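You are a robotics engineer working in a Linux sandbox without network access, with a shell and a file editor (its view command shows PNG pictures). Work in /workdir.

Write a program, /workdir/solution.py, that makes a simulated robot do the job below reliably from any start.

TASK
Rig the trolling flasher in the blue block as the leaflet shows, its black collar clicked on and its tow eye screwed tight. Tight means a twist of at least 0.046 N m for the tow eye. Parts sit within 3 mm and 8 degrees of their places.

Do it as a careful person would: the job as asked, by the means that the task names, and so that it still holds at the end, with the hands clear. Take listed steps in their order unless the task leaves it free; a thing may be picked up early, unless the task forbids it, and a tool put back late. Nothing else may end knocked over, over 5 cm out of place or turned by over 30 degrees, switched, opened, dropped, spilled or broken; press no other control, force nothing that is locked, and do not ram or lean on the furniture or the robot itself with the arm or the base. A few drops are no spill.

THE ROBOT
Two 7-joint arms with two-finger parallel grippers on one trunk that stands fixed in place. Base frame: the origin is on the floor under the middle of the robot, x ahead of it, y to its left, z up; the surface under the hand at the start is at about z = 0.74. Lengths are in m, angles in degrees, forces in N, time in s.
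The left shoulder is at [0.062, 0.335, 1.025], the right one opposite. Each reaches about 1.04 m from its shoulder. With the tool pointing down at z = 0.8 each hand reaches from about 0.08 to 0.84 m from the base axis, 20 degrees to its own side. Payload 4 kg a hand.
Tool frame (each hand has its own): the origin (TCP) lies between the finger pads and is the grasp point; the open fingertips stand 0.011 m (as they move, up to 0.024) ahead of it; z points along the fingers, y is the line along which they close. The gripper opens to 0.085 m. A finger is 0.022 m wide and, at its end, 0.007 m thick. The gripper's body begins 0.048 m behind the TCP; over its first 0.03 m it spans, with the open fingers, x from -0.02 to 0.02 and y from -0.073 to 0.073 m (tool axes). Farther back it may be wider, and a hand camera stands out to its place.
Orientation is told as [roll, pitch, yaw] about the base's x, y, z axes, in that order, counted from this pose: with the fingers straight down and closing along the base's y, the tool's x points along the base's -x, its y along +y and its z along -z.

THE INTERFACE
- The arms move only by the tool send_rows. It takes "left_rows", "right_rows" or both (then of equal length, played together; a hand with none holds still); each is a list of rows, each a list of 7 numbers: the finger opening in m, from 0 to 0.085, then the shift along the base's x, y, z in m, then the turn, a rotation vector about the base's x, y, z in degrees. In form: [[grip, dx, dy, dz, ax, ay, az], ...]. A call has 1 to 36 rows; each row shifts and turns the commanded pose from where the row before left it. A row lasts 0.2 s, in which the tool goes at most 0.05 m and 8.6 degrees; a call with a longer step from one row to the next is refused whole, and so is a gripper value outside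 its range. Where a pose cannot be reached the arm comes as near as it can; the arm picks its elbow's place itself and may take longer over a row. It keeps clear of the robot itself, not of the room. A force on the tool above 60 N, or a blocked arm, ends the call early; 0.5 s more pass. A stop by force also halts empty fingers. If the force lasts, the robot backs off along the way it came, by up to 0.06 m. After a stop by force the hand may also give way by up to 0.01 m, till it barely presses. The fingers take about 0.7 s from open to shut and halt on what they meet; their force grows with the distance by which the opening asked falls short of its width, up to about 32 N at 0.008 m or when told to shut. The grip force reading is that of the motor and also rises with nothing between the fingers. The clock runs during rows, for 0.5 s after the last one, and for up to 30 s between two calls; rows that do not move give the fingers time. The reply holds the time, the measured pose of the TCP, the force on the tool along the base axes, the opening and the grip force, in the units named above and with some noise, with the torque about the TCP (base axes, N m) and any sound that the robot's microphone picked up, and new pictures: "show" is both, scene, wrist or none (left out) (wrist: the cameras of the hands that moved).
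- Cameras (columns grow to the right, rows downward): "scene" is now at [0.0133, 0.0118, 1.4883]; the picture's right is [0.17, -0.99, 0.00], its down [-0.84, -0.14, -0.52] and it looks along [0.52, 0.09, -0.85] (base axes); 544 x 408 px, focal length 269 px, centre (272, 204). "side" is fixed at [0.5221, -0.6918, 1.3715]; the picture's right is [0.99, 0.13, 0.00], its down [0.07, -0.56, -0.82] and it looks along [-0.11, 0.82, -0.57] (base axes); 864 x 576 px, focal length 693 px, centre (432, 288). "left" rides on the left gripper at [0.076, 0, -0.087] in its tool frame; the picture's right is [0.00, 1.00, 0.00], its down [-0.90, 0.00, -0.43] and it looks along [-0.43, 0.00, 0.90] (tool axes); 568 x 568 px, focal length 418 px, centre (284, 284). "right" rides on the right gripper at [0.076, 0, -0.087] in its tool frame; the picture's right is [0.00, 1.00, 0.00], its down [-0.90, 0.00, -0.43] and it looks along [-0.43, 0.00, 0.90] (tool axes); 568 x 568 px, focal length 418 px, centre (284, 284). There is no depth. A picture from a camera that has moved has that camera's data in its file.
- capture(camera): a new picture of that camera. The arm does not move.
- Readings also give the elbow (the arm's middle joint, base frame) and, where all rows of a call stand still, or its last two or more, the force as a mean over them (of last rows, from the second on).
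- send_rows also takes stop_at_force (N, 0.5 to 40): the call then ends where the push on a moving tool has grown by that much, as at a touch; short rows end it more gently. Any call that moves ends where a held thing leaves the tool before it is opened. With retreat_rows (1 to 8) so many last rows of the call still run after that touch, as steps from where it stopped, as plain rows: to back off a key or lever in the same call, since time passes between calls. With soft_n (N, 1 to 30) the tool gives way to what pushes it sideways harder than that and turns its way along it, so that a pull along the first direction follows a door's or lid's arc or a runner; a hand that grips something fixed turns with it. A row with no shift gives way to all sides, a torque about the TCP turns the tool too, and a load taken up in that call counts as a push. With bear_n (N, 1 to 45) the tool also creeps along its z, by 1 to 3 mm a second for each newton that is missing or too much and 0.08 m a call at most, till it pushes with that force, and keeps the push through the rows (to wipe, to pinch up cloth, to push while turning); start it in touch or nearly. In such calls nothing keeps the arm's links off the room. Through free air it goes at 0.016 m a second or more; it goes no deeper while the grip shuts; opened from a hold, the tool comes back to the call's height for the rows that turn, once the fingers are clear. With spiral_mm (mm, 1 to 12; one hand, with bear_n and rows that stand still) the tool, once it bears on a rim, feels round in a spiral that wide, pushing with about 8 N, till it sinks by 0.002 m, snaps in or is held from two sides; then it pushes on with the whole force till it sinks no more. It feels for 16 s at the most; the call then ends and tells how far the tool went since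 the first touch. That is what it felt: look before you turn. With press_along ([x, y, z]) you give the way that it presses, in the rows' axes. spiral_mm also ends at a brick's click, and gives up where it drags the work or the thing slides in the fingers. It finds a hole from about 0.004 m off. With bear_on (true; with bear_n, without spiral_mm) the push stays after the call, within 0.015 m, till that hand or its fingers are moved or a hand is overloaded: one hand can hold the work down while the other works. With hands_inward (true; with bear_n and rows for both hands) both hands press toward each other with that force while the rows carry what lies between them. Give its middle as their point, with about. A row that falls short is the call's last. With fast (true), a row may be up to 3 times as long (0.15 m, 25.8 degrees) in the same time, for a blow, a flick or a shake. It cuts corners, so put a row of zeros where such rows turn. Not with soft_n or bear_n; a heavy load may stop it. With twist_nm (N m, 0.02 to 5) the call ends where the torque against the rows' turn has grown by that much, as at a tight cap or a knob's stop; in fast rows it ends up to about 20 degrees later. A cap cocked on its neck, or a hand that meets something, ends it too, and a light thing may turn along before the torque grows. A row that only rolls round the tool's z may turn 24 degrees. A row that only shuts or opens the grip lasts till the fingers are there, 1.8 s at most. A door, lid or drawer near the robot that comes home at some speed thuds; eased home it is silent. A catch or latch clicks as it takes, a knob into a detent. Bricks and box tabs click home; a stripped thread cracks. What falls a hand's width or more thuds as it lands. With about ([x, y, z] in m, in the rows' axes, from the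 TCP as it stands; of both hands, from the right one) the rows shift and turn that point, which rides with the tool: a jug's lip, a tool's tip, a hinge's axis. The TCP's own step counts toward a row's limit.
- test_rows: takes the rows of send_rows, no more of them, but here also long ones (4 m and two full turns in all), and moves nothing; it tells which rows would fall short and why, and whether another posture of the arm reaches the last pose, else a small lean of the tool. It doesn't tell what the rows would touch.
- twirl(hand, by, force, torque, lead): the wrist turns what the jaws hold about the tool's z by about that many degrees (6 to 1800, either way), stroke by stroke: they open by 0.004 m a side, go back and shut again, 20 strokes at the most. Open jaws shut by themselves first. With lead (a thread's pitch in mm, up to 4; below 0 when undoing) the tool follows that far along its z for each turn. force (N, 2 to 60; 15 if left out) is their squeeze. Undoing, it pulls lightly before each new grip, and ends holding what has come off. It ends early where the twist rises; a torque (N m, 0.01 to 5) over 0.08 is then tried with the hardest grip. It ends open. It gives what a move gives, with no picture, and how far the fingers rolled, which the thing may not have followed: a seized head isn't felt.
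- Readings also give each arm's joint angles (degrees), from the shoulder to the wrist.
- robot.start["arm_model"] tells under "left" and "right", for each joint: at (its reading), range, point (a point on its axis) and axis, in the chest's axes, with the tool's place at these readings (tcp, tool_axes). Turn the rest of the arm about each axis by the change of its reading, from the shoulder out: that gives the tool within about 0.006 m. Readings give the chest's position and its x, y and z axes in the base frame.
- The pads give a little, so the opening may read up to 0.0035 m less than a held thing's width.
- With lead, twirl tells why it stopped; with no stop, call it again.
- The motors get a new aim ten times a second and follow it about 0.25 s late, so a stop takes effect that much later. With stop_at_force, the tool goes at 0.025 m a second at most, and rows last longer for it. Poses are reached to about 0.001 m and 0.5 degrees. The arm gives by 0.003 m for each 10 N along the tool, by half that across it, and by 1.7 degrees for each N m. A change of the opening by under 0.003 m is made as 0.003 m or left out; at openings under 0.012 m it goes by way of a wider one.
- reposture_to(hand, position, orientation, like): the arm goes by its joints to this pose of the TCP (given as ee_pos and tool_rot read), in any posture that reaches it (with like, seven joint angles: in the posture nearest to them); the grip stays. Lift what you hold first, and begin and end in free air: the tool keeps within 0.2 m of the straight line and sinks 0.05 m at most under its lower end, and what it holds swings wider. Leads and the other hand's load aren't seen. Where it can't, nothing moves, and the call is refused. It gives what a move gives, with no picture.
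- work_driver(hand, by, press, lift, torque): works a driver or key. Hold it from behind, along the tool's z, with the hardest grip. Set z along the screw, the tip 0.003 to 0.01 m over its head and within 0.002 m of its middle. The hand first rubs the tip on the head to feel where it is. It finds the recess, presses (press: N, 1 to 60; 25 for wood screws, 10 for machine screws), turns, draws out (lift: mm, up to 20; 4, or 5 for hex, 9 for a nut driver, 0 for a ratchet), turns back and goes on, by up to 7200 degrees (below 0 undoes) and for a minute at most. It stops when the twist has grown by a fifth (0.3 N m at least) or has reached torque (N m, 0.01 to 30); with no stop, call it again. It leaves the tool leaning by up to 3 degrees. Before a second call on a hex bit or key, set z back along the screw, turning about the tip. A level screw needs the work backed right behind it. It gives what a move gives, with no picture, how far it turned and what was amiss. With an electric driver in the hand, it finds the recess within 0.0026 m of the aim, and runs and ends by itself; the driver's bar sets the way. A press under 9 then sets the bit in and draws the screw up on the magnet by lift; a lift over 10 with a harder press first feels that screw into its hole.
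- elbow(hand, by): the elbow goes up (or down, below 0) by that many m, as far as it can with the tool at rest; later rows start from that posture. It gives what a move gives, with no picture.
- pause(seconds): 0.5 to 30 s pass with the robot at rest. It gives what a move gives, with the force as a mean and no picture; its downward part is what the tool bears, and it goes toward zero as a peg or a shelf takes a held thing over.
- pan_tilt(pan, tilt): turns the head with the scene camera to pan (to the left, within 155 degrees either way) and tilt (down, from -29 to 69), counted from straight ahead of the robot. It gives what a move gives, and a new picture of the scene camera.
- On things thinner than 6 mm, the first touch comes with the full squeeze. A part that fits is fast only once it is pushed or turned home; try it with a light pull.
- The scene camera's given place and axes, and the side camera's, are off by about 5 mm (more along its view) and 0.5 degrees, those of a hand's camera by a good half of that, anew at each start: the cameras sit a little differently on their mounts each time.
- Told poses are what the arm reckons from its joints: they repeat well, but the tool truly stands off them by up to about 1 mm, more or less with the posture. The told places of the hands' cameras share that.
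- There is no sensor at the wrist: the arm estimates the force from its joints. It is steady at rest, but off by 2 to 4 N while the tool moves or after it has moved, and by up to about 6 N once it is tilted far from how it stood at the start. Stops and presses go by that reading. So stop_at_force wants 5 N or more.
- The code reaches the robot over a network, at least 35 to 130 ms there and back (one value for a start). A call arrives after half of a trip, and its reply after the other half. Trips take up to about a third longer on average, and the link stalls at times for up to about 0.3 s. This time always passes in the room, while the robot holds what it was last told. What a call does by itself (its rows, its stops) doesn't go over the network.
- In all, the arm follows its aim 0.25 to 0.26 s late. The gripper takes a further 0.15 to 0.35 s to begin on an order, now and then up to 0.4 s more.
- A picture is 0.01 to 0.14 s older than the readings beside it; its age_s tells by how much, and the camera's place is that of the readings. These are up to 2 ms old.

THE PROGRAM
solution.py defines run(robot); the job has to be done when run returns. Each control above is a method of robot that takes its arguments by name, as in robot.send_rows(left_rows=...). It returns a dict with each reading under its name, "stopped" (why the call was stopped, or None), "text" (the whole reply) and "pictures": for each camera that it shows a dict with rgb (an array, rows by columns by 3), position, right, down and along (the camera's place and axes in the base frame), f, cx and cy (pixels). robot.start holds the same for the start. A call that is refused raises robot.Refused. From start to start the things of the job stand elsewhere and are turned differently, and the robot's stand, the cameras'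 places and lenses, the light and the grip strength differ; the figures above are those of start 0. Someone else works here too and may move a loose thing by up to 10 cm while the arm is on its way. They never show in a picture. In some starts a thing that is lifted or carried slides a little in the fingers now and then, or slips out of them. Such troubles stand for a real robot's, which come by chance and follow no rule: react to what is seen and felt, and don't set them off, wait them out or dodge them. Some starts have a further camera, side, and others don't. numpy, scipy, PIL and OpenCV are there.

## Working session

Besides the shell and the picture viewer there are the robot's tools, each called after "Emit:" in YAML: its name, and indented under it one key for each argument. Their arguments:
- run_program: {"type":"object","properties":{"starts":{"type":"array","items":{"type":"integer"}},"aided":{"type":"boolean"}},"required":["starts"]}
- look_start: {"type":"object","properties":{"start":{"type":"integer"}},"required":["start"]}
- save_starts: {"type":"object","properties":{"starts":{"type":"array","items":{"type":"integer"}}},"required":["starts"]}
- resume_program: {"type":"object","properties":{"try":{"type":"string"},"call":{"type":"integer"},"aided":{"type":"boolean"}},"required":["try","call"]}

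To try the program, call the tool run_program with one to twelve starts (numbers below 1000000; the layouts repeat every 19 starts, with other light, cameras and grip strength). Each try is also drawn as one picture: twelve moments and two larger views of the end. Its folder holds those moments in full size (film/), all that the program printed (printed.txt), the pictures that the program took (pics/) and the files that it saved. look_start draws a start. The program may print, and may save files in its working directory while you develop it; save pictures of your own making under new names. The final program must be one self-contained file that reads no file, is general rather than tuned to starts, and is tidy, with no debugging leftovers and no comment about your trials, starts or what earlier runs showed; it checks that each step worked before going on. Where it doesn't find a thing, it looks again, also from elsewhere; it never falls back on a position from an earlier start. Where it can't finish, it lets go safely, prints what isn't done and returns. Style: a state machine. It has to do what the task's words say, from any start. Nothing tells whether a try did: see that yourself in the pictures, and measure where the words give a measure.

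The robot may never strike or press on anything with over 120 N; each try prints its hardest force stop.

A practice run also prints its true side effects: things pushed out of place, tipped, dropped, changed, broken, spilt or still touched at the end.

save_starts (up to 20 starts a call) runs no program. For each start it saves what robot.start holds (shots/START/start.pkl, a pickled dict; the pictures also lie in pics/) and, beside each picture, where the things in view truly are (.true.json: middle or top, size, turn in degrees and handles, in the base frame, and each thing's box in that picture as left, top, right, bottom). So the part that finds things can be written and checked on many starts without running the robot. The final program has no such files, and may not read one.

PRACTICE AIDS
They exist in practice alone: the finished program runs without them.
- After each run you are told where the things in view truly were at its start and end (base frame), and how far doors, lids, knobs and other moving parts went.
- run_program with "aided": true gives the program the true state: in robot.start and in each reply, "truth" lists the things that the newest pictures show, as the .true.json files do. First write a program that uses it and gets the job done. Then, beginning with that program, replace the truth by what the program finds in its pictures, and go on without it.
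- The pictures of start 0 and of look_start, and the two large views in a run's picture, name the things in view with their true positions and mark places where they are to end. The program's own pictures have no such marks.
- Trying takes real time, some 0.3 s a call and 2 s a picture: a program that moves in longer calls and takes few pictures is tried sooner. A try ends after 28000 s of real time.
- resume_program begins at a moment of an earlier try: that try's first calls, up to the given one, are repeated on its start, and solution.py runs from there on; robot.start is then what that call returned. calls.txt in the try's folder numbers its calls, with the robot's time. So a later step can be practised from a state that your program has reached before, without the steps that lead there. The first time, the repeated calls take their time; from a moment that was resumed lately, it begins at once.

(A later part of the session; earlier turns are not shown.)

Emit:
run_program:
  starts: [57,58,59,60,61,62,63,64,65,66,67,68]
  aided: true

```text
start 57: the program ran to its end; ended at 1630 s after 633 calls; force stops 0; side effects: none; picture: runs/022_start57/film.png
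truly, at the start (base frame, m): keel weight middle [0.462, 0.298, 0.766], turned -41.0 degrees; green rig bead middle [0.574, 0.446, 0.746], turned -15.0 degrees; star bush middle [0.433, 0.359, 0.767], turned -77.0 degrees; disc star middle [0.54, 0.35, 0.779], turned -90.0 degrees; red rig bead middle [0.397, 0.446, 0.746], turned -178.0 degrees; leaf carrier middle [0.536, 0.213, 0.775], turned -64.0 degrees; core tube middle [0.575, -0.065, 0.783], turned -90.0 degrees; rotor leaf middle [0.561, -0.125, 0.804], turned 0.0 degrees; rotor leaf middle [0.561, -0.17, 0.804], turned 0.0 degrees; rotor leaf middle [0.561, -0.215, 0.804], turned 0.0 degrees; rotor leaf middle [0.561, -0.26, 0.804], turned 0.0 degrees; leaf hood middle [0.34, 0.059, 0.767], turned -125.0 degrees; red rig bead middle [0.416, -0.028, 0.763], turned 78.0 degrees; nose cone middle [0.39, -0.16, 0.766], turned -90.0 degrees; green rig bead middle [0.619, -0.07, 0.763], turned 88.0 degrees; flasher shaft middle [0.45, 0.074, 0.772], turned 0.0 degrees
truly, at the end (base frame, m): keel weight middle [0.524, 0.06, 0.795], turned -101.0 degrees; green rig bead middle [0.524, 0.06, 0.969], turned -61.0 degrees; star bush middle [0.525, 0.06, 0.822], turned -83.0 degrees; disc star middle [0.524, 0.06, 0.821], turned -101.0 degrees; red rig bead middle [0.524, 0.06, 0.944], turned 77.0 degrees; leaf carrier middle [0.524, 0.06, 0.857], turned 177.0 degrees; core tube middle [0.524, 0.06, 0.9], turned -174.0 degrees; rotor leaf middle [0.546, 0.058, 0.884], turned -3.0 degrees; rotor leaf middle [0.522, 0.038, 0.884], turned -93.0 degrees; rotor leaf middle [0.525, 0.081, 0.884], turned 87.0 degrees; rotor leaf middle [0.502, 0.06, 0.884], turned 177.0 degrees; leaf hood middle [0.524, 0.06,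 0.929], turned -150.0 degrees; red rig bead middle [0.525, 0.06, 0.835], turned 67.0 degrees; nose cone middle [0.524, 0.06, 0.956], turned -85.0 degrees; green rig bead middle [0.525, 0.06, 0.808], turned 97.0 degrees; flasher shaft middle [0.525, 0.06, 0.873], turned -92.0 degrees
Step 17: the green bead does not go down to its place.
Step 17: the green bead does not go down to its place.
Step 17: the green bead does not go down to its place.
The flasher is rigged.

start 58: the program ran to its end; ended at 1713 s after 797 calls; force stops 0; side effects: none; picture: runs/022_start58/film.png
truly, at the start (base frame, m): keel weight middle [0.464, 0.27, 0.766], turned 75.0 degrees; green rig bead middle [0.55, 0.4, 0.745], turned 19.0 degrees; star bush middle [0.391, 0.238, 0.767], turned 97.0 degrees; disc star middle [0.54, 0.3, 0.779], turned -90.0 degrees; red rig bead middle [0.358, 0.023, 0.763], turned 0.0 degrees; leaf carrier middle [0.563, 0.12, 0.775], turned -177.0 degrees; core tube middle [0.575, -0.115, 0.783], turned -90.0 degrees; rotor leaf middle [0.561, -0.175, 0.804], turned 0.0 degrees; rotor leaf middle [0.561, -0.22, 0.804], turned 0.0 degrees; rotor leaf middle [0.561, -0.265, 0.804], turned 0.0 degrees; rotor leaf middle [0.561, -0.31, 0.804], turned 0.0 degrees; leaf hood middle [0.423, -0.33, 0.767], turned -134.0 degrees; red rig bead middle [0.648, -0.238, 0.745], turned -165.0 degrees; nose cone middle [0.39, -0.21, 0.766], turned -90.0 degrees; green rig bead middle [0.406, -0.022, 0.763], turned -86.0 degrees; flasher shaft middle [0.45, 0.024, 0.772], turned 0.0 degrees
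truly, at the end (base frame, m): keel weight middle [0.525, 0.01, 0.795], turned 96.0 degrees; green rig bead middle [0.525, 0.01, 0.808], turned -39.0 degrees; star bush middle [0.525, 0.01, 0.822], turned 36.0 degrees; disc star middle [0.524, 0.01, 0.821], turned -90.0 degrees; red rig bead middle [0.524, 0.01, 0.835], turned -39.0 degrees; leaf carrier middle [0.523, 0.01, 0.857], turned -178.0 degrees; core tube middle [0.522, 0.01, 0.9], turned -88.0 degrees; rotor leaf middle [0.521, 0.032, 0.884], turned 92.0 degrees; rotor leaf middle [0.544, 0.011, 0.885], turned 2.0 degrees; rotor leaf middle [0.5, 0.01, 0.884], turned -178.0 degrees; rotor leaf middle [0.522, -0.012, 0.884], turned -88.0 degrees; leaf hood middle [0.521, 0.01, 0.929], turned -142.0 degrees; red rig bead middle [0.521, 0.01, 0.944], turned 135.0 degrees; nose cone middle [0.52, 0.01, 0.956], turned -110.0 degrees; green rig bead middle [0.457, -0.013, 0.763], turned -86.0 degrees; flasher shaft middle [0.523, 0.01, 0.873], turned -90.0 degrees
Step 3: the green bead is not between the fingers.
Step 3: there is no way to take the green bead.
Step 3: there is no way to take the green bead.
Step 5: there is no way to take the green bead.
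Step 5: there is no way to take the green bead.
Step 5: there is no way to take the green bead.
Step 17: there is no way to take the green bead.
Step 17: there is no way to take the green bead.
Step 17: there is no way to take the green bead.
Step 17: there is no way to take the green bead.
Step 17: there is no way to take the green bead.
Step 17: there is no way to take the green bead.
Step 17: there is no way to take the green bead.
Not done: green bead, tow eye.

start 59: the program ran to its end; ended at 1440 s after 531 calls; force stops 1, the hardest at 60 N; side effects: none; picture: runs/022_start59/film.png
truly, at the start (base frame, m): keel weight middle [0.449, 0.114, 0.766], turned 41.0 degrees; green rig bead middle [0.531, 0.05, 0.763], turned -44.0 degrees; star bush middle [0.337, -0.052, 0.767], turned -133.0 degrees; disc star middle [0.54, 0.25, 0.779], turned -90.0 degrees; red rig bead middle [0.322, 0.111, 0.745], turned -58.0 degrees; leaf carrier middle [0.395, 0.32, 0.775], turned -103.0 degrees; core tube middle [0.575, -0.165, 0.783], turned -90.0 degrees; rotor leaf middle [0.561, -0.225, 0.804], turned 0.0 degrees; rotor leaf middle [0.561, -0.27, 0.804], turned 0.0 degrees; rotor leaf middle [0.561, -0.315, 0.804], turned 0.0 degrees; rotor leaf middle [0.561, -0.36, 0.804], turned 0.0 degrees; leaf hood middle [0.376, -0.328, 0.767], turned 177.0 degrees; red rig bead middle [0.418, -0.03, 0.763], turned -165.0 degrees; nose cone middle [0.39, -0.26, 0.766], turned -90.0 degrees; green rig bead middle [0.406, -0.135, 0.763], turned 108.0 degrees; flasher shaft middle [0.45, -0.026, 0.772], turned 0.0 degrees
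truly, at the end (base frame, m): keel weight middle [0.525, -0.04, 0.795], turned 35.0 degrees; green rig bead middle [0.526, -0.04, 0.808], turned -45.0 degrees; star bush middle [0.526, -0.04, 0.822], turned -110.0 degrees; disc star middle [0.526, -0.041, 0.821], turned -91.0 degrees; red rig bead middle [0.528, -0.04, 0.944], turned 39.0 degrees; leaf carrier middle [0.527, -0.04, 0.857], turned 177.0 degrees; core tube middle [0.527, -0.04, 0.9], turned -66.0 degrees; rotor leaf middle [0.506, -0.039, 0.884], turned 177.0 degrees; rotor leaf middle [0.55, -0.042, 0.884], turned -3.0 degrees; rotor leaf middle [0.527, -0.063, 0.884], turned -93.0 degrees; rotor leaf middle [0.529, -0.019, 0.884], turned 87.0 degrees; leaf hood middle [0.528, -0.04, 0.929], turned -174.0 degrees; red rig bead middle [0.526, -0.041, 0.835], turned -175.0 degrees; nose cone middle [0.528, -0.041, 0.956], turned -82.0 degrees; green rig bead middle [0.528, -0.041, 0.969], turned 127.0 degrees; flasher shaft middle [0.527, -0.04, 0.873], turned 89.0 degrees
Step 15: the red bead is not between the fingers.
The flasher is rigged.

start 60: the program ran to its end; ended at 1898 s after 778 calls; force stops 0; side effects: none; picture: runs/022_start60/film.png
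truly, at the start (base frame, m): keel weight middle [0.368, 0.255, 0.766], turned -40.0 degrees; green rig bead middle [0.46, 0.118, 0.763], turned 136.0 degrees; star bush middle [0.382, 0.058, 0.767], turned 158.0 degrees; disc star middle [0.54, 0.2, 0.779], turned -90.0 degrees; red rig bead middle [0.351, 0.22, 0.763], turned 151.0 degrees; leaf carrier middle [0.315, -0.085, 0.769], turned -12.0 degrees; core tube middle [0.575, -0.215, 0.783], turned -90.0 degrees; rotor leaf middle [0.561, -0.275, 0.804], turned 0.0 degrees; rotor leaf middle [0.561, -0.32, 0.804], turned 0.0 degrees; rotor leaf middle [0.561, -0.365, 0.804], turned 0.0 degrees; rotor leaf middle [0.561, -0.41, 0.804], turned 0.0 degrees; leaf hood middle [0.354, -0.441, 0.767], turned 40.0 degrees; red rig bead middle [0.459, -0.227, 0.763], turned 17.0 degrees; nose cone middle [0.39, -0.31, 0.766], turned -90.0 degrees; green rig bead middle [0.646, -0.203, 0.745], turned 43.0 degrees; flasher shaft middle [0.45, -0.076, 0.772], turned 0.0 degrees
truly, at the end (base frame, m): keel weight middle [0.525, -0.09, 0.795], turned -41.0 degrees; green rig bead middle [0.52, -0.09, 0.969], turned 130.0 degrees; star bush middle [0.524, -0.09, 0.822], turned 178.0 degrees; disc star middle [0.524, -0.09, 0.821], turned -92.0 degrees; red rig bead middle [0.521, -0.09, 0.944], turned 133.0 degrees; leaf carrier middle [0.523, -0.09, 0.857], turned 89.0 degrees; core tube middle [0.522, -0.09, 0.9], turned -109.0 degrees; rotor leaf middle [0.5, -0.089, 0.884], turned 179.0 degrees; rotor leaf middle [0.521, -0.112, 0.884], turned -91.0 degrees; rotor leaf middle [0.522, -0.068, 0.884], turned 89.0 degrees; rotor leaf middle [0.544, -0.09, 0.885], turned -1.0 degrees; leaf hood middle [0.521, -0.09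, 0.929], turned 129.0 degrees; red rig bead middle [0.523, -0.09, 0.835], turned 26.0 degrees; nose cone middle [0.521, -0.09, 0.956], turned -108.0 degrees; green rig bead middle [0.524, -0.09, 0.808], turned 85.0 degrees; flasher shaft middle [0.523, -0.09, 0.873], turned 89.0 degrees
Step 18: the tow eye has come off the shaft.
Step 18: the tow eye is not where it was.
Step 18: the tow eye is not where it was.
Step 18: the tow eye is not where it was.
Step 18: the tow eye is not where it was.
Step 18: the tow eye is not to be seen.
Step 18: the tow eye is not where it was.
Not done: tow eye.

start 61: the program ran to its end; ended at 1021 s after 477 calls; force stops 0; side effects: none; picture: runs/022_start61/film.png
truly, at the start (base frame, m): keel weight middle [0.264, 0.26, 0.766], turned 13.0 degrees; green rig bead middle [0.304, 0.158, 0.763], turned -151.0 degrees; star bush middle [0.244, 0.011, 0.767], turned 142.0 degrees; disc star middle [0.44, 0.2, 0.779], turned -90.0 degrees; red rig bead middle [0.228, -0.149, 0.745], turned -116.0 degrees; leaf carrier middle [0.471, 0.019, 0.775], turned -159.0 degrees; core tube middle [0.475, -0.215, 0.783], turned -90.0 degrees; rotor leaf middle [0.461, -0.275, 0.804], turned 0.0 degrees; rotor leaf middle [0.461, -0.32, 0.804], turned 0.0 degrees; rotor leaf middle [0.461, -0.365, 0.804], turned 0.0 degrees; rotor leaf middle [0.461, -0.41, 0.804], turned 0.0 degrees; leaf hood middle [0.349, -0.392, 0.767], turned 46.0 degrees; red rig bead middle [0.265, -0.106, 0.763], turned -90.0 degrees; nose cone middle [0.29, -0.31, 0.766], turned -90.0 degrees; green rig bead middle [0.508, -0.158, 0.763], turned 57.0 degrees; flasher shaft middle [0.35, -0.076, 0.772], turned 0.0 degrees
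truly, at the end (base frame, m): keel weight middle [0.426, -0.09, 0.795], turned 14.0 degrees; green rig bead middle [0.304, 0.158, 0.763], turned -151.0 degrees; star bush middle [0.427, -0.09, 0.822], turned 110.0 degrees; disc star middle [0.427, -0.09, 0.821], turned -91.0 degrees; red rig bead middle [0.228, -0.149, 0.745], turned -116.0 degrees; leaf carrier middle [0.427, -0.089, 0.857], turned -178.0 degrees; core tube middle [0.428, -0.089, 0.9], turned -171.0 degrees; rotor leaf middle [0.461, -0.275, 0.804], turned 0.0 degrees; rotor leaf middle [0.46, -0.32, 0.804], turned 1.0 degrees; rotor leaf middle [0.428, -0.068, 0.884], turned 92.0 degrees; rotor leaf middle [0.451, -0.09, 0.884], turned 2.0 degrees; leaf hood middle [0.349, -0.392, 0.767], turned 46.0 degrees; red rig bead middle [0.427, -0.09, 0.835], turned -60.0 degrees; nose cone middle [0.29, -0.31, 0.766], turned -90.0 degrees; green rig bead middle [0.427, -0.09, 0.808], turned 15.0 degrees; flasher shaft middle [0.428, -0.09, 0.873], turned 90.0 degrees
Step 11: the leaf does not go into its slot.
Step 11: the leaf does not go into its slot.
Step 11: the leaf does not go into its slot.
Step 12: the leaf does not go into its slot.
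Step 12: the leaf does not go into its slot.
Step 12: the leaf does not go into its slot.
Step 12: the leaf does not go into its slot.
Step 12: the leaf does not go into its slot.
Step 12: the leaf does not go into its slot.
Step 12: the leaf does not go into its slot.
Not done: leaf, leaf, leaf hood, red bead, nose cone, green bead, tow eye.

start 62: the program ran to its end; ended at 1463 s after 537 calls; force stops 0; side effects: none; picture: runs/022_start62/film.png
truly, at the start (base frame, m): keel weight middle [0.357, 0.166, 0.766], turned 32.0 degrees; green rig bead middle [0.29, 0.337, 0.763], turned 68.0 degrees; star bush middle [0.396, 0.415, 0.767], turned -178.0 degrees; disc star middle [0.49, 0.35, 0.779], turned -90.0 degrees; red rig bead middle [0.289, -0.028, 0.763], turned -124.0 degrees; leaf carrier middle [0.553, 0.188, 0.775], turned -16.0 degrees; core tube middle [0.525, -0.065, 0.783], turned -90.0 degrees; rotor leaf middle [0.511, -0.125, 0.804], turned 0.0 degrees; rotor leaf middle [0.511, -0.17, 0.804], turned 0.0 degrees; rotor leaf middle [0.511, -0.215, 0.804], turned 0.0 degrees; rotor leaf middle [0.511, -0.26, 0.804], turned 0.0 degrees; leaf hood middle [0.311, -0.226, 0.767], turned -122.0 degrees; red rig bead middle [0.472, -0.175, 0.763], turned 83.0 degrees; nose cone middle [0.34, -0.16, 0.766], turned -90.0 degrees; green rig bead middle [0.542, -0.023, 0.763], turned 5.0 degrees; flasher shaft middle [0.4, 0.074, 0.772], turned 0.0 degrees
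truly, at the end (base frame, m): keel weight middle [0.476, 0.061, 0.795], turned 60.0 degrees; green rig bead middle [0.477, 0.06, 0.969], turned 78.0 degrees; star bush middle [0.476, 0.06, 0.822], turned -147.0 degrees; disc star middle [0.476, 0.06, 0.821], turned -87.0 degrees; red rig bead middle [0.476, 0.06, 0.835], turned -147.0 degrees; leaf carrier middle [0.476, 0.06, 0.857], turned -87.0 degrees; core tube middle [0.476, 0.06, 0.9], turned -6.0 degrees; rotor leaf middle [0.475, 0.083, 0.884], turned 94.0 degrees; rotor leaf middle [0.454, 0.06, 0.884], turned -177.0 degrees; rotor leaf middle [0.498, 0.063, 0.884], turned 3.0 degrees; rotor leaf middle [0.478, 0.039, 0.884], turned -86.0 degrees; leaf hood middle [0.476, 0.06, 0.929], turned -109.0 degrees; red rig bead middle [0.476, 0.06, 0.944], turned 89.0 degrees; nose cone middle [0.476, 0.06, 0.956], turned -81.0 degrees; green rig bead middle [0.476, 0.061, 0.808], turned 33.0 degrees; flasher shaft middle [0.476, 0.06, 0.873], turned -90.0 degrees
The flasher is rigged.

start 63: the program ran to its end; ended at 1360 s after 490 calls; force stops 0; side effects: none; picture: runs/022_start63/film.png
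truly, at the start (base frame, m): keel weight middle [0.447, 0.09, 0.766], turned 5.0 degrees; green rig bead middle [0.305, 0.14, 0.763], turned -51.0 degrees; star bush middle [0.352, 0.157, 0.767], turned 86.0 degrees; disc star middle [0.49, 0.25, 0.779], turned -90.0 degrees; red rig bead middle [0.289, 0.004, 0.763], turned -118.0 degrees; leaf carrier middle [0.546, 0.124, 0.775], turned -80.0 degrees; core tube middle [0.525, -0.165, 0.783], turned -90.0 degrees; rotor leaf middle [0.511, -0.225, 0.804], turned 0.0 degrees; rotor leaf middle [0.511, -0.27, 0.804], turned 0.0 degrees; rotor leaf middle [0.511, -0.315, 0.804], turned 0.0 degrees; rotor leaf middle [0.511, -0.36, 0.804], turned 0.0 degrees; leaf hood middle [0.275, -0.277, 0.763], turned 1.0 degrees; red rig bead middle [0.437, -0.136, 0.763], turned -171.0 degrees; nose cone middle [0.34, -0.26, 0.766], turned -90.0 degrees; green rig bead middle [0.495, 0.032, 0.763], turned -90.0 degrees; flasher shaft middle [0.4, -0.026, 0.772], turned 0.0 degrees
truly, at the end (base frame, m): keel weight middle [0.476, -0.04, 0.795], turned 75.0 degrees; green rig bead middle [0.48, -0.04, 0.969], turned -75.0 degrees; star bush middle [0.477, -0.04, 0.822], turned 116.0 degrees; disc star middle [0.477, -0.04, 0.821], turned -87.0 degrees; red rig bead middle [0.48, -0.04, 0.944], turned -77.0 degrees; leaf carrier middle [0.478, -0.04, 0.857], turned -90.0 degrees; core tube middle [0.479, -0.04, 0.9], turned -103.0 degrees; rotor leaf middle [0.457, -0.04, 0.885], turned 180.0 degrees; rotor leaf middle [0.479, -0.061, 0.884], turned -90.0 degrees; rotor leaf middle [0.479, -0.017, 0.884], turned 90.0 degrees; rotor leaf middle [0.501, -0.04, 0.884], turned 0.0 degrees; leaf hood middle [0.479, -0.04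, 0.929], turned 28.0 degrees; red rig bead middle [0.477, -0.04, 0.835], turned 163.0 degrees; nose cone middle [0.48, -0.04, 0.956], turned -78.0 degrees; green rig bead middle [0.476, -0.04, 0.808], turned -80.0 degrees; flasher shaft middle [0.478, -0.04, 0.873], turned 90.0 degrees
The flasher is rigged.

start 64: the program ran to its end; ended at 1490 s after 556 calls; force stops 0; side effects: none; picture: runs/022_start64/film.png
truly, at the start (base frame, m): keel weight middle [0.311, 0.343, 0.766], turned 65.0 degrees; green rig bead middle [0.238, -0.089, 0.763], turned -26.0 degrees; star bush middle [0.21, 0.188, 0.75], turned 142.0 degrees; disc star middle [0.44, 0.3, 0.779], turned -90.0 degrees; red rig bead middle [0.343, 0.35, 0.763], turned -161.0 degrees; leaf carrier middle [0.493, 0.162, 0.775], turned -56.0 degrees; core tube middle [0.475, -0.115, 0.783], turned -90.0 degrees; rotor leaf middle [0.461, -0.175, 0.804], turned 0.0 degrees; rotor leaf middle [0.461, -0.22, 0.804], turned 0.0 degrees; rotor leaf middle [0.461, -0.265, 0.804], turned 0.0 degrees; rotor leaf middle [0.461, -0.31, 0.804], turned 0.0 degrees; leaf hood middle [0.275, -0.271, 0.767], turned 15.0 degrees; red rig bead middle [0.489, -0.048, 0.763], turned -167.0 degrees; nose cone middle [0.29, -0.21, 0.766], turned -90.0 degrees; green rig bead middle [0.399, -0.078, 0.763], turned 81.0 degrees; flasher shaft middle [0.35, 0.024, 0.772], turned 0.0 degrees
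truly, at the end (base frame, m): keel weight middle [0.425, 0.01, 0.795], turned 140.0 degrees; green rig bead middle [0.427, 0.01, 0.969], turned 4.0 degrees; star bush middle [0.426, 0.01, 0.822], turned 180.0 degrees; disc star middle [0.426, 0.01, 0.821], turned -90.0 degrees; red rig bead middle [0.427, 0.01, 0.944], turned -122.0 degrees; leaf carrier middle [0.426, 0.01, 0.857], turned -91.0 degrees; core tube middle [0.426, 0.01, 0.9], turned 179.0 degrees; rotor leaf middle [0.427, -0.012, 0.884], turned -91.0 degrees; rotor leaf middle [0.405, 0.012, 0.884], turned 179.0 degrees; rotor leaf middle [0.428, 0.032, 0.884], turned 89.0 degrees; rotor leaf middle [0.449, 0.01, 0.884], turned -1.0 degrees; leaf hood middle [0.427, 0.01, 0.929], turned 13.0 degrees; red rig bead middle [0.426, 0.01, 0.835], turned -129.0 degrees; nose cone middle [0.427, 0.01, 0.956], turned -81.0 degrees; green rig bead middle [0.426, 0.01, 0.808], turned -58.0 degrees; flasher shaft middle [0.426, 0.01, 0.873], turned -90.0 degrees
The flasher is rigged.

start 65: the program ran to its end; ended at 1540 s after 554 calls; force stops 0; side effects: none; picture: runs/022_start65/film.png
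truly, at the start (base frame, m): keel weight middle [0.356, 0.228, 0.766], turned 151.0 degrees; green rig bead middle [0.495, 0.001, 0.763], turned 25.0 degrees; star bush middle [0.283, 0.054, 0.767], turned 145.0 degrees; disc star middle [0.44, 0.2, 0.779], turned -90.0 degrees; red rig bead middle [0.257, -0.14, 0.763], turned 46.0 degrees; leaf carrier middle [0.455, 0.065, 0.775], turned -90.0 degrees; core tube middle [0.475, -0.215, 0.783], turned -90.0 degrees; rotor leaf middle [0.461, -0.275, 0.804], turned 0.0 degrees; rotor leaf middle [0.461, -0.32, 0.804], turned 0.0 degrees; rotor leaf middle [0.461, -0.365, 0.804], turned 0.0 degrees; rotor leaf middle [0.461, -0.41, 0.804], turned 0.0 degrees; leaf hood middle [0.287, -0.434, 0.767], turned -166.0 degrees; red rig bead middle [0.41, -0.356, 0.763], turned -23.0 degrees; nose cone middle [0.29, -0.31, 0.766], turned -90.0 degrees; green rig bead middle [0.531, -0.224, 0.763], turned 67.0 degrees; flasher shaft middle [0.35, -0.076, 0.772], turned 0.0 degrees
truly, at the end (base frame, m): keel weight middle [0.425, -0.09, 0.795], turned -164.0 degrees; green rig bead middle [0.424, -0.09, 0.808], turned 12.0 degrees; star bush middle [0.424, -0.09, 0.822], turned 172.0 degrees; disc star middle [0.424, -0.09, 0.821], turned -93.0 degrees; red rig bead middle [0.424, -0.09, 0.835], turned 65.0 degrees; leaf carrier middle [0.423, -0.09, 0.857], turned -88.0 degrees; core tube middle [0.423, -0.09, 0.9], turned -167.0 degrees; rotor leaf middle [0.4, -0.089, 0.884], turned -178.0 degrees; rotor leaf middle [0.422, -0.111, 0.884], turned -88.0 degrees; rotor leaf middle [0.421, -0.067, 0.884], turned 92.0 degrees; rotor leaf middle [0.444, -0.088, 0.885], turned 2.0 degrees; leaf hood middle [0.422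, -0.09, 0.929], turned 51.0 degrees; red rig bead middle [0.421, -0.09, 0.944], turned 8.0 degrees; nose cone middle [0.421, -0.09, 0.956], turned -91.0 degrees; green rig bead middle [0.421, -0.09, 0.969], turned 95.0 degrees; flasher shaft middle [0.423, -0.09, 0.873], turned 90.0 degrees
Step 3: the green bead is not where it was.
The flasher is rigged.

start 66: the program ran to its end; ended at 1619 s after 590 calls; force stops 0; side effects: none; picture: runs/022_start66/film.png
truly, at the start (base frame, m): keel weight middle [0.4, -0.181, 0.766], turned 133.0 degrees; green rig bead middle [0.443, 0.121, 0.763], turned 105.0 degrees; star bush middle [0.432, 0.325, 0.767], turned -100.0 degrees; disc star middle [0.59, 0.25, 0.779], turned -90.0 degrees; red rig bead middle [0.495, 0.156, 0.763], turned 49.0 degrees; leaf carrier middle [0.583, 0.13, 0.775], turned -109.0 degrees; core tube middle [0.625, -0.165, 0.783], turned -90.0 degrees; rotor leaf middle [0.611, -0.225, 0.804], turned 0.0 degrees; rotor leaf middle [0.611, -0.27, 0.804], turned 0.0 degrees; rotor leaf middle [0.611, -0.315, 0.804], turned 0.0 degrees; rotor leaf middle [0.611, -0.36, 0.804], turned 0.0 degrees; leaf hood middle [0.522, -0.332, 0.767], turned -133.0 degrees; red rig bead middle [0.697, -0.216, 0.745], turned -178.0 degrees; nose cone middle [0.44, -0.26, 0.765], turned -90.0 degrees; green rig bead middle [0.647, -0.318, 0.763], turned -73.0 degrees; flasher shaft middle [0.5, -0.026, 0.772], turned 0.0 degrees
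truly, at the end (base frame, m): keel weight middle [0.574, -0.04, 0.795], turned 110.0 degrees; green rig bead middle [0.574, -0.04, 0.808], turned 93.0 degrees; star bush middle [0.574, -0.04, 0.822], turned -122.0 degrees; disc star middle [0.574, -0.04, 0.821], turned -90.0 degrees; red rig bead middle [0.572, -0.04, 0.944], turned 66.0 degrees; leaf carrier middle [0.574, -0.04, 0.857], turned -95.0 degrees; core tube middle [0.573, -0.04, 0.9], turned -95.0 degrees; rotor leaf middle [0.595, -0.041, 0.884], turned -5.0 degrees; rotor leaf middle [0.574, -0.018, 0.884], turned 85.0 degrees; rotor leaf middle [0.551, -0.037, 0.884], turned 175.0 degrees; rotor leaf middle [0.57, -0.061, 0.884], turned -95.0 degrees; leaf hood middle [0.573, -0.04, 0.929], turned -77.0 degrees; red rig bead middle [0.574, -0.04, 0.835], turned 148.0 degrees; nose cone middle [0.572, -0.04, 0.956], turned -98.0 degrees; green rig bead middle [0.572, -0.04, 0.969], turned -81.0 degrees; flasher shaft middle [0.574, -0.04, 0.873], turned 89.0 degrees
Step 7: the red bead is not between the fingers.
The flasher is rigged.

start 67: the program ran to its end; ended at 1310 s after 515 calls; force stops 0; side effects: none; picture: runs/022_start67/film.png
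truly, at the start (base frame, m): keel weight middle [0.38, 0.381, 0.766], turned -37.0 degrees; green rig bead middle [0.514, 0.17, 0.763], turned -171.0 degrees; star bush middle [0.552, 0.419, 0.767], turned 96.0 degrees; disc star middle [0.54, 0.35, 0.779], turned -90.0 degrees; red rig bead middle [0.42, 0.215, 0.763], turned -175.0 degrees; leaf carrier middle [0.598, 0.176, 0.775], turned -120.0 degrees; core tube middle [0.575, -0.065, 0.783], turned -90.0 degrees; rotor leaf middle [0.561, -0.125, 0.804], turned 0.0 degrees; rotor leaf middle [0.561, -0.17, 0.804], turned 0.0 degrees; rotor leaf middle [0.561, -0.215, 0.804], turned 0.0 degrees; rotor leaf middle [0.561, -0.26, 0.804], turned 0.0 degrees; leaf hood middle [0.481, -0.262, 0.767], turned 57.0 degrees; red rig bead middle [0.475, -0.142, 0.763], turned 171.0 degrees; nose cone middle [0.39, -0.16, 0.766], turned -90.0 degrees; green rig bead middle [0.371, 0.109, 0.763], turned 71.0 degrees; flasher shaft middle [0.45, 0.074, 0.772], turned 0.0 degrees
truly, at the end (base frame, m): keel weight middle [0.525, 0.06, 0.795], turned -55.0 degrees; green rig bead middle [0.524, 0.06, 0.808], turned 161.0 degrees; star bush middle [0.524, 0.06, 0.822], turned 41.0 degrees; disc star middle [0.523, 0.061, 0.821], turned -118.0 degrees; red rig bead middle [0.523, 0.06, 0.835], turned 161.0 degrees; leaf carrier middle [0.522, 0.061, 0.857], turned 91.0 degrees; core tube middle [0.521, 0.061, 0.9], turned -170.0 degrees; rotor leaf middle [0.543, 0.062, 0.885], turned 1.0 degrees; rotor leaf middle [0.521, 0.039, 0.884], turned -89.0 degrees; rotor leaf middle [0.52, 0.083, 0.884], turned 91.0 degrees; rotor leaf middle [0.499, 0.061, 0.884], turned -179.0 degrees; leaf hood middle [0.521, 0.06,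 0.929], turned 134.0 degrees; red rig bead middle [0.52, 0.061, 0.944], turned -137.0 degrees; nose cone middle [0.52, 0.061, 0.956], turned -19.0 degrees; green rig bead middle [0.52, 0.061, 0.969], turned 59.0 degrees; flasher shaft middle [0.522, 0.06, 0.873], turned -90.0 degrees
Step 10: the leaf slipped from the fingers.
The flasher is rigged.

start 68: the program ran to its end; ended at 1010 s after 455 calls; force stops 0; side effects: none; picture: runs/022_start68/film.png
truly, at the start (base frame, m): keel weight middle [0.472, 0.139, 0.766], turned -98.0 degrees; green rig bead middle [0.435, 0.232, 0.763], turned -30.0 degrees; star bush middle [0.472, 0.072, 0.767], turned 102.0 degrees; disc star middle [0.54, 0.2, 0.779], turned -90.0 degrees; red rig bead middle [0.341, 0.012, 0.763], turned -132.0 degrees; leaf carrier middle [0.317, -0.078, 0.768], turned -48.0 degrees; core tube middle [0.575, -0.215, 0.783], turned -90.0 degrees; rotor leaf middle [0.561, -0.275, 0.804], turned 0.0 degrees; rotor leaf middle [0.561, -0.32, 0.804], turned 0.0 degrees; rotor leaf middle [0.561, -0.365, 0.804], turned 0.0 degrees; rotor leaf middle [0.561, -0.41, 0.804], turned 0.0 degrees; leaf hood middle [0.469, -0.372, 0.767], turned -37.0 degrees; red rig bead middle [0.539, -0.211, 0.763], turned 55.0 degrees; nose cone middle [0.39, -0.31, 0.766], turned -90.0 degrees; green rig bead middle [0.455, -0.291, 0.763], turned -14.0 degrees; flasher shaft middle [0.45, -0.076, 0.772], turned 0.0 degrees
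truly, at the end (base frame, m): keel weight middle [0.526, -0.09, 0.795], turned -105.0 degrees; green rig bead middle [0.435, 0.232, 0.763], turned -30.0 degrees; star bush middle [0.527, -0.09, 0.822], turned 97.0 degrees; disc star middle [0.527, -0.09, 0.821], turned 0.0 degrees; red rig bead middle [0.341, 0.012, 0.763], turned -132.0 degrees; leaf carrier middle [0.527, -0.089, 0.857], turned 4.0 degrees; core tube middle [0.528, -0.089, 0.9], turned -109.0 degrees; rotor leaf middle [0.561, -0.275, 0.804], turned 0.0 degrees; rotor leaf middle [0.559, -0.41, 0.804], turned 1.0 degrees; rotor leaf middle [0.551, -0.089, 0.884], turned 4.0 degrees; rotor leaf middle [0.527, -0.068, 0.884], turned 94.0 degrees; leaf hood middle [0.469, -0.372, 0.767], turned -37.0 degrees; red rig bead middle [0.527, -0.09, 0.835], turned 21.0 degrees; nose cone middle [0.39, -0.31, 0.766], turned -90.0 degrees; green rig bead middle [0.526, -0.09, 0.808], turned -39.0 degrees; flasher shaft middle [0.528, -0.09, 0.873], turned 90.0 degrees
Step 8: the leaf carrier does not go over the shaft.
Step 8: the leaf carrier does not go over the shaft.
Step 12: the leaf does not go into its slot.
Step 12: the leaf does not go into its slot.
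Step 12: the leaf does not go into its slot.
Step 12: the leaf does not go into its slot.
Step 12: the leaf does not go into its slot.
Step 12: the leaf does not go into its slot.
Step 12: the leaf does not go into its slot.
Not done: leaf, leaf, leaf hood, red bead, nose cone, green bead, tow eye.
```

```bash
cd /workdir; for s in 61 68; do echo == $s; grep -n -E "rotor|over leaf|held leaf|located leaf |rigged leaf |  in [lr]|turned|!!|shut" runs/022_start$s/log.txt | awk -F: '$1>0' | tail -52 | cut -c1-210; done
```

```text
== 61
222:#092 over leaf [ 0.4261 -0.0679  0.9367] lean 0.4 yaw 90.1  share 0.000 TRUE err [ 0.3 -0.7 -0.3] tilt 1 yaw 90.0
223:    in r t 707.2 [ 0.4263 -0.0661  0.9484] [90 -7] F [-1.0, -0.5, 2.0] o 0.0011 [ 0.6  0.4 16.2] stopped in row 9 (right hand): the force 
224:!! Step 11: the leaf does not go into its slot.
227:#093 rotor leaf carrier [ 0.4266 -0.0902  0.8698] lean 1.3 yaw 1.7 d [ 0.1 -0.4  0.6] rot [ 0.9 -0.1  1.6] share 0.482 TRUE err [-0.3  0.1  1.8] tilt 1 yaw 180.0
228:#094 over leaf [ 0.4251 -0.069   0.9376] lean 1.2 yaw 91.9  share 0.000 TRUE err [ 0.4 -0.5 -0.4] tilt 0 yaw 92.0
229:    in r t 721.7 [ 0.4255 -0.0672  0.9482] [92 -6] F [-0.8, 1.1, 0.6] o 0.0011 [ 0.4  0.7 15.1] stopped in row 12 (right hand): the forc 
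230:!! Step 11: the leaf does not go into its slot.
233:#095 over leaf [ 0.4608 -0.4112  0.8571] lean 0.5 yaw 0.1  share 0.000 TRUE err [-1.   0.   0.1] tilt 1 yaw 0.0
236:#096 located leaf [ 0.4583 -0.4117  0.8346] lean 1.9 yaw 0.8 d [-2.4 -0.8 -0.5] rot [ 0.5 -1.6  0.5] share 0.753 TRUE err [-0.7 -1.4  0.6] tilt 1 yaw 0.0
239:    shut r t 757.5 [ 0.4587 -0.4118  0.8524] [ 1 -6] F [-0.3, 0.6, -0.5] o 0.0011 [-0.2  0.   0.4]  
241:#097 rotor leaf carrier [ 0.4269 -0.0899  0.8691] lean 0.5 yaw -0.0 d [ 0.3  0.3 -0.7] rot [-1.3  0.3 -1.8] share 0.596 TRUE err [-0.   0.1  1.1] tilt 1 yaw 179.0
242:#098 over leaf [ 0.4265 -0.0671  0.9365] lean 0.5 yaw 90.1  share 0.000 TRUE err [ 0.7 -1.3  0.5] tilt 2 yaw 90.0
243:    in r t 780.8 [ 0.4263 -0.0656  0.9318] [90 -8] F [0.2, 0.1, 1.4] o 0.0011 [-0.1  1.1  0. ] stopped in row 22 (right hand): the forc 
244:#099 rigged leaf [ 0.4276 -0.0676  0.9144] lean 1.3 yaw 91.1 d [1.1 0.1 0.4] rot [-1.1  0.7  1.1] share 0.729 TRUE err [-0.5  0.7  0.4] tilt 2 yaw 90.0
247:#100 located leaf [ 0.4604 -0.3207  0.8344] lean 0.7 yaw 0.5 d [-0.2 -0.5  0.2] rot [ 0.1 -0.7  4.2] share 0.686 TRUE err [-0.2 -0.6  0.4] tilt 1 yaw 0.0
250:    shut r t 802.1 [ 0.4616 -0.321   0.8515] [ 1 -8] F [-1.2, -0.7, -0.7] o 0.0011 [ 0.2 -0.2 -0.3]  
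252:#101 rotor leaf carrier [ 0.4255 -0.0911  0.8692] lean 0.1 yaw -1.0 d [-1.4 -1.3  0.2] rot [ 0.2  0.6 -1. ] share 0.429 TRUE err [-1.5 -1.1  1.2] tilt 1 yaw 180.0
253:#102 over leaf [ 0.4253 -0.1133  0.9362] lean 0.2 yaw -91.1  share 0.000 TRUE err [0.3 0.8 0.2] tilt 2 yaw -91.0
254:    in r t 824.8 [ 0.4261 -0.1148  0.9484] [-91  -8] F [-0.7, -0.9, 0.5] o 0.0011 [ 0.9 -0.2 17.1] stopped in row 8 (right hand): the force 
255:!! Step 12: the leaf does not go into its slot.
258:#103 rotor leaf carrier [ 0.4244 -0.0909  0.8694] lean 0.2 yaw -0.9 d [-1.1  0.2  0.1] rot [ 0.1 -0.   0.1] share 0.445 TRUE err [-2.6 -0.9  1.4] tilt 1 yaw -180.0
259:#104 over leaf [ 0.424  -0.113   0.9358] lean 0.2 yaw -91.0  share 0.000 TRUE err [-0.1  0.   0.8] tilt 2 yaw -91.0
260:    in r t 838.6 [ 0.4247 -0.115   0.9482] [-91  -8] F [-0.4, 0.2, 2.3] o 0.0011 [ 0.6 -0.5 16.8] stopped in row 9 (right hand): the force 
261:!! Step 12: the leaf does not go into its slot.
264:#105 rotor leaf carrier [ 0.4256 -0.0908  0.8695] lean 0.4 yaw -0.3 d [1.1 0.1 0.2] rot [ 0.  -0.5  0.6] share 0.448 TRUE err [-1.4 -0.8  1.5] tilt 1 yaw -179.0
265:#106 over leaf [ 0.4251 -0.113   0.9362] lean 0.3 yaw -90.0  share 0.000 TRUE err [0.3 0.  0.2] tilt 2 yaw -90.0
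266:    in r t 852.7 [ 0.4257 -0.1148  0.9482] [-90  -8] F [-1.4, 0.4, -0.3] o 0.0011 [ 0.7 -0.4 16.7] stopped in row 9 (right hand): the force 
267:!! Step 12: the leaf does not go into its slot.
270:#107 over leaf [ 0.4603 -0.3209  0.8563] lean 0.6 yaw 0.5  share 0.000 TRUE err [-0.4 -0.8  0.3] tilt 1 yaw 1.0
273:#108 located leaf [ 0.4602 -0.3215  0.8343] lean 1.3 yaw 2.4 d [-0.2 -0.8 -0.1] rot [ 0.5 -0.5  1.9] share 0.661 TRUE err [-0.2 -1.1  0.3] tilt 1 yaw 1.0
276:    shut r t 891.9 [ 0.4613 -0.3216  0.8519] [ 2 -7] F [0.4, 2.9, 0.8] o 0.0011 [0.3 0.1 0.2]  
278:#109 rotor leaf carrier [ 0.4252 -0.0909  0.87  ] lean 0.2 yaw 0.6 d [-0.3 -0.   0.5] rot [-0.2  0.5  0.9] share 0.440 TRUE err [-1.8 -1.9  2. ] tilt 1 yaw -179.0
279:#110 over leaf [ 0.4256 -0.1129  0.9373] lean 0.3 yaw -89.2  share 0.000 TRUE err [0.5 0.2 0.3] tilt 2 yaw -89.0
280:    in r t 910.5 [ 0.426  -0.1146  0.9487] [-89  -8] F [0.3, -0.6, 1.6] o 0.0011 [ 0.4 -0.3 16.1] stopped in row 8 (right hand): the force 
281:!! Step 12: the leaf does not go into its slot.
284:#111 rotor leaf carrier [ 0.4245 -0.0907  0.8696] lean 0.4 yaw 0.3 d [-0.7  0.2 -0.5] rot [ 0.2 -0.5 -0.3] share 0.444 TRUE err [-2.5 -1.6  1.6] tilt 1 yaw -178.0
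285:#112 over leaf [ 0.4239 -0.1129  0.936 ] lean 0.5 yaw -90.1  share 0.000 TRUE err [0.2 0.2 0. ] tilt 2 yaw -90.0
286:    in r t 924.8 [ 0.4249 -0.1149  0.9485] [-90  -8] F [-0.7, 0.2, 0.6] o 0.0011 [ 0.7 -0.5 16.5] stopped in row 9 (right hand): the force 
287:!! Step 12: the leaf does not go into its slot.
290:#113 rotor leaf carrier [ 0.4256 -0.0909  0.8698] lean 0.8 yaw 0.0 d [ 1.1 -0.2  0.2] rot [ 0.1 -0.5 -0.3] share 0.446 TRUE err [-1.3 -1.8  1.8] tilt 1 yaw -178.0
291:#114 over leaf [ 0.4248 -0.113   0.9361] lean 0.7 yaw -90.0  share 0.000 TRUE err [0.1 0.1 0.2] tilt 2 yaw -90.0
292:    in r t 942.4 [ 0.4251 -0.1148  0.9484] [-90  -8] F [0.0, -0.8, 0.4] o 0.0011 [ 0.4 -0.2 16.2] stopped in row 10 (right hand): the forc 
293:!! Step 12: the leaf does not go into its slot.
296:#115 over leaf [ 0.4604 -0.3216  0.8564] lean 1.4 yaw 2.6  share 0.000 TRUE err [-0.  -0.2  0.4] tilt 1 yaw 2.0
299:#116 located leaf [ 0.4585 -0.3218  0.8348] lean 2.3 yaw 1.5 d [-1.7 -0.2  0.5] rot [ 0.2 -1.1 -0.9] share 0.754 TRUE err [-0.4 -1.3  0.8] tilt 1 yaw 1.0
302:    shut r t 977.0 [ 0.4586 -0.3219  0.8518] [ 1 -6] F [0.2, 2.9, 1.1] o 0.0011 [-0.4  0.1 -0.4]  
304:#117 rotor leaf carrier [ 0.4248 -0.0906  0.8696] lean 0.0 yaw 1.2 d [-0.8  0.3 -0.2] rot [-0.3  0.8  1.2] share 0.446 TRUE err [-2.2 -1.6  1.6] tilt 1 yaw -178.0
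305:#118 over leaf [ 0.4254 -0.1124  0.937 ] lean 0.0 yaw -88.8  share 0.000 TRUE err [ 0.5 -0.4  1. ] tilt 1 yaw -89.0
306:    in r t 996.1 [ 0.4259 -0.1136  0.9484] [-89  -8] F [-1.7, 1.2, 1.3] o 0.0011 [ 0.6 -0.3 16.9] stopped in row 9 (right hand): the force 
307:!! Step 12: the leaf does not go into its slot.
309:#119 over leaf [ 0.4588 -0.3222  0.8567] lean 2.2 yaw 1.4  share 0.000 TRUE err [-0.1 -0.6  0.7] tilt 1 yaw 1.0
311:!! Not done: leaf, leaf, leaf hood, red bead, nose cone, green bead, tow eye.
== 68
197:    shut l t 652.3 [ 0.5624 -0.2144  0.7851] [ 0 52] F [-1.1, 0.5, 3.8] o 0.0109 [-0.3  0.1  0.2]  
214:#090 located leaf [ 0.5595 -0.4107  0.8344] lean 0.5 yaw 0.9 d [0.3 0.1 0.3] rot [ 0.3 -0.4  2.2] share 0.731 TRUE err [-1.3 -0.5  0.4] tilt 1 yaw 0.0
217:    shut r t 711.7 [ 0.5601 -0.4109  0.8523] [ 1 -8] F [-2.9, 2.3, 3.5] o 0.0012 [-0.5 -0.1  0.5]  
219:#091 rotor leaf carrier [ 0.5258 -0.0906  0.8697] lean 0.0 yaw 92.1 d [-1.  -0.1 -0.3] rot [ 0.7 -1.3  2. ] share 0.521 TRUE err [-1.2  0.4  1.7] tilt 1 yaw 3.0
220:#092 over leaf [ 0.5254 -0.0688  0.9362] lean 0.3 yaw 92.2  share 0.000 TRUE err [ 0.2 -0.7  0.2] tilt 1 yaw 92.0
221:    in r t 738.0 [ 0.5259 -0.0674  0.9315] [92 -8] F [-4.3, 1.8, 6.7] o 0.0012 [ 1.   0.5 -1.1]  
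222:    turned -2 r t 739.2 [ 0.5265 -0.0675  0.9316] [90 -8] F [-2.2, 2.3, 4.3] o 0.0012   
223:#093 rigged leaf [ 0.5269 -0.0677  0.9147] lean 1.9 yaw 91.2 d [1.1 0.9 0. ] rot [-1.5  1.2  1.2] share 0.902 TRUE err [-0.7 -0.6  0.7] tilt 2 yaw 92.0
226:#094 located leaf [ 0.5598 -0.3659  0.8346] lean 0.3 yaw 0.7 d [ 0.1 -0.7  0.7] rot [ 0.2 -0.2  1.4] share 0.756 TRUE err [-1.1 -0.8  0.6] tilt 1 yaw 0.0
229:    shut r t 759.9 [ 0.5608 -0.3658  0.8511] [ 1 -8] F [-1.6, 0.7, 0.8] o 0.0012 [-0.1  0.1 -0.9]  
231:#095 rotor leaf carrier [ 0.5266 -0.0904  0.8696] lean 0.6 yaw 91.3 d [ 0.8  0.2 -0.1] rot [-0.6 -0.1  1.3] share 0.606 TRUE err [-0.3  0.5  1.6] tilt 1 yaw 2.0
232:#096 over leaf [ 0.5481 -0.0891  0.9363] lean 0.7 yaw 1.1  share 0.000 TRUE err [-0.7 -0.4  0.3] tilt 1 yaw 1.0
233:    in r t 778.4 [ 0.55   -0.0885  0.9305] [ 1 -8] F [-2.4, 1.3, 1.7] o 0.0012 [ 0.5  0.7 -0.6] stopped in row 22 (right hand): the forc 
234:#097 rigged leaf [ 0.5493 -0.0893  0.914 ] lean 0.7 yaw 3.3 d [ 0.9  0.1 -0.6] rot [1.2 0.6 2. ] share 0.711 TRUE err [-0.9  1.  -0. ] tilt 2 yaw 2.0
237:#098 located leaf [ 0.5595 -0.3199  0.8344] lean 0.6 yaw 3.6 d [0.7 1.1 0.2] rot [-0.3 -0.5  3.2] share 0.757 TRUE err [-1.3 -0.   0.4] tilt 1 yaw 0.0
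240:    shut r t 796.7 [ 0.5604 -0.32    0.8522] [ 3 -8] F [-2.6, -1.0, 0.4] o 0.0015 [-0.1 -0.3  0.5]  
242:#099 rotor leaf carrier [ 0.5247 -0.0914  0.87  ] lean 0.2 yaw 91.4 d [-1.9 -1.   0.5] rot [ 0.7 -0.   0.1] share 0.530 TRUE err [-2.3 -0.4  2. ] tilt 1 yaw 2.0
243:#100 over leaf [ 0.525  -0.1137  0.9375] lean 0.2 yaw -88.6  share 0.000 TRUE err [0.1 1.4 0.5] tilt 1 yaw -89.0
244:    in r t 816.5 [ 0.5254 -0.115   0.9484] [-89  -8] F [-0.9, -1.0, 2.8] o 0.0012 [ 0.4 -0.4 15.6] stopped in row 11 (right hand): the forc 
245:!! Step 12: the leaf does not go into its slot.
248:#101 rotor leaf carrier [ 0.5247 -0.0903  0.87  ] lean 0.4 yaw 91.8 d [ 0.   1.1 -0.1] rot [ 0.1 -0.1  0.4] share 0.474 TRUE err [-2.2 -0.3  2. ] tilt 1 yaw 3.0
249:#102 over leaf [ 0.5253 -0.1124  0.9366] lean 0.2 yaw -88.1  share 0.000 TRUE err [-0.6  1.6  0.6] tilt 1 yaw -88.0
250:    in r t 832.2 [ 0.5256 -0.1133  0.949 ] [-88  -8] F [0.3, 0.8, 2.3] o 0.0012 [ 0.5  0.3 16.3] stopped in row 7 (right hand): the force 
251:!! Step 12: the leaf does not go into its slot.
254:#103 rotor leaf carrier [ 0.5248 -0.0904  0.87  ] lean 0.6 yaw 91.5 d [ 0.1 -0.1  0. ] rot [-0.1 -0.2 -0.3] share 0.500 TRUE err [-2.1 -0.4  2. ] tilt 1 yaw 3.0
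255:#104 over leaf [ 0.5248 -0.1127  0.9372] lean 0.6 yaw -88.6  share 0.000 TRUE err [0.1 1.5 0.2] tilt 2 yaw -89.0
256:    in r t 844.8 [ 0.5248 -0.1148  0.9486] [-89  -8] F [-1.3, 1.8, 2.1] o 0.0012 [ 0.  -1.2 15.9] stopped in row 10 (right hand): the forc 
257:!! Step 12: the leaf does not go into its slot.
260:#105 over leaf [ 0.5596 -0.4105  0.8564] lean 0.3 yaw 0.9  share 0.000 TRUE err [-1.3 -0.5  0.4] tilt 1 yaw 1.0
263:#106 located leaf [ 0.5601 -0.4109  0.8351] lean 0.5 yaw 1.2 d [ 0.5 -0.2  0.7] rot [-0.1 -0.   0.3] share 0.735 TRUE err [-0.7 -0.8  1.1] tilt 1 yaw 1.0
266:    shut r t 879.5 [ 0.5608 -0.4107  0.8531] [ 1 -8] F [-1.2, 2.2, 1.0] o 0.0012 [-0.3  0.2  0.6]  
268:#107 rotor leaf carrier [ 0.5242 -0.0904  0.87  ] lean 0.6 yaw 91.6 d [-0.6 -0.   0. ] rot [ 0.1 -0.   0.1] share 0.488 TRUE err [-2.7 -1.4  2. ] tilt 1 yaw 3.0
269:#108 over leaf [ 0.524  -0.1122  0.9369] lean 0.5 yaw -88.3  share 0.000 TRUE err [0.2 0.8 0.9] tilt 2 yaw -88.0
270:    in r t 898.4 [ 0.5244 -0.114   0.9497] [-88  -8] F [-2.6, -0.7, 2.1] o 0.0012 [ 0.3 -0.4 16.8] stopped in row 9 (right hand): the force 
271:!! Step 12: the leaf does not go into its slot.
274:#109 rotor leaf carrier [ 0.5239 -0.0905  0.87  ] lean 0.9 yaw 92.3 d [-0.3 -0.1 -0.1] rot [ 0.3 -0.1  0.8] share 0.494 TRUE err [-3.  -1.4  2. ] tilt 1 yaw 4.0
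275:#110 over leaf [ 0.5235 -0.1132  0.9367] lean 1.2 yaw -87.9  share 0.000 TRUE err [-0.2  0.3  0.7] tilt 3 yaw -88.0
276:    in r t 916.0 [ 0.5239 -0.1147  0.9497] [-88  -9] F [-1.5, -0.3, 2.1] o 0.0012 [-0.2 -0.7 17. ] stopped in row 8 (right hand): the force 
277:!! Step 12: the leaf does not go into its slot.
280:#111 rotor leaf carrier [ 0.5243 -0.0904  0.8699] lean 0.2 yaw 93.2 d [ 0.4  0.1 -0.1] rot [-0.4  0.6  0.9] share 0.510 TRUE err [-2.7 -1.4  1.9] tilt 1 yaw 4.0
281:#112 over leaf [ 0.5251 -0.1127  0.9371] lean 0.3 yaw -86.7  share 0.000 TRUE err [0.2 0.4 1.1] tilt 2 yaw -86.0
282:    in r t 932.1 [ 0.5257 -0.1139  0.9496] [-87  -8] F [-3.0, -0.2, 2.5] o 0.0012 [ 0.2 -0.4 16.8] stopped in row 10 (right hand): the forc 
283:!! Step 12: the leaf does not go into its slot.
286:#113 over leaf [ 0.5602 -0.4107  0.8571] lean 0.4 yaw 1.4  share 0.000 TRUE err [-0.6 -0.5  1.1] tilt 1 yaw 2.0
289:#114 located leaf [ 0.5595 -0.4114  0.8343] lean 0.8 yaw 2.4 d [-0.6 -0.6 -0.9] rot [ 0.4 -0.1  1.2] share 0.756 TRUE err [-1.2 -1.1  0.3] tilt 1 yaw 2.0
292:    shut r t 965.3 [ 0.5602 -0.4111  0.8515] [ 2 -7] F [-3.7, 0.3, 0.2] o 0.0012 [-0.3  0.4 -0.1]  
294:#115 rotor leaf carrier [ 0.5247 -0.0904  0.8699] lean 0.3 yaw 93.7 d [ 0.4  0.  -0. ] rot [0.  0.2 0.5] share 0.499 TRUE err [-2.3 -1.3  1.9] tilt 1 yaw 4.0
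295:#116 over leaf [ 0.5265 -0.1125  0.9371] lean 0.1 yaw -86.3  share 0.000 TRUE err [0.5 0.6 0.1] tilt 2 yaw -87.0
296:    in r t 986.0 [ 0.5269 -0.1135  0.948 ] [-87  -8] F [-0.8, -0.1, 1.6] o 0.0012 [ 0.6 -0.  16. ] stopped in row 10 (right hand): the forc 
297:!! Step 12: the leaf does not go into its slot.
299:#117 over leaf [ 0.5598 -0.4115  0.8563] lean 0.8 yaw 2.5  share 0.000 TRUE err [-1.  -0.1  2.3] tilt 2 yaw 2.0
301:!! Not done: leaf, leaf, leaf hood, red bead, nose cone, green bead, tow eye.
```

```bash
cd /workdir; cat dev/show.py; python3 dev/show.py 022:61,68 '101?_rotor' '095?_rotor' '107?_rotor' -c 4 -s 480 -n 8
```

```text
"""show.py RUN glob... : overlays of noted fits"""
exec(open('/workdir/dev/env.py').read())
import argparse
a=argparse.ArgumentParser();a.add_argument('run');a.add_argument('pats',nargs='+');a.add_argument('-c',type=int,default=6);a.add_argument('-s',type=int,default=300);a.add_argument('-f',action='store_true');a.add_argument('-z',type=float,default=1)
a.add_argument('-n',type=int,default=99);a=a.parse_args();r,_,st=a.run.partition(':');ds=[d for x in (st.split(',') if st else ['*']) for d in sorted(glob.glob('/workdir/runs/%s_start%s'%(r.zfill(3),x)))]
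fs=[f for d in ds for f in sorted({f for p in a.pats for f in glob.glob(d+'/v*%s*.fit'%p)})[:a.n]];ims=[]
for f in fs:
    n,p,R,_=pickle.load(open(f,'rb'));v=loadv(f[:-4]);P=Pose(p,R)
    if '_held_' in f: v=v.in_hand()
    sh=Shape(Rod(150,222.5)) if n=='rod' else KINDS[n].shape
    if a.f:
        im=v.rgb.copy()
        for u in seen_edges(sh,P,v)[1]: cv2.circle(im,tuple(np.round(u*16).astype(int)),10,(0,255,255),-1,cv2.LINE_AA,4)
        im=cv2.resize(im,(a.s,a.s),interpolation=cv2.INTER_AREA)
    else:
        if n=='rod': sh.middle=UP*.21;sh.radius=.02
        im=overlay(v,sh,P,s=a.s,half=int(a.z*(min(260,sh.radius*v.f/v.camera.local(P(sh.middle))[2]*1.25)+8)))
    cv2.putText(im,f.split('_start')[1].split('/')[0]+' '+os.path.basename(f)[1:-4],(2,12),0,.42,(255,255,0),1,cv2.LINE_AA);ims.append(im)
mont(ims,'/tmp/m.png',a.c)
```

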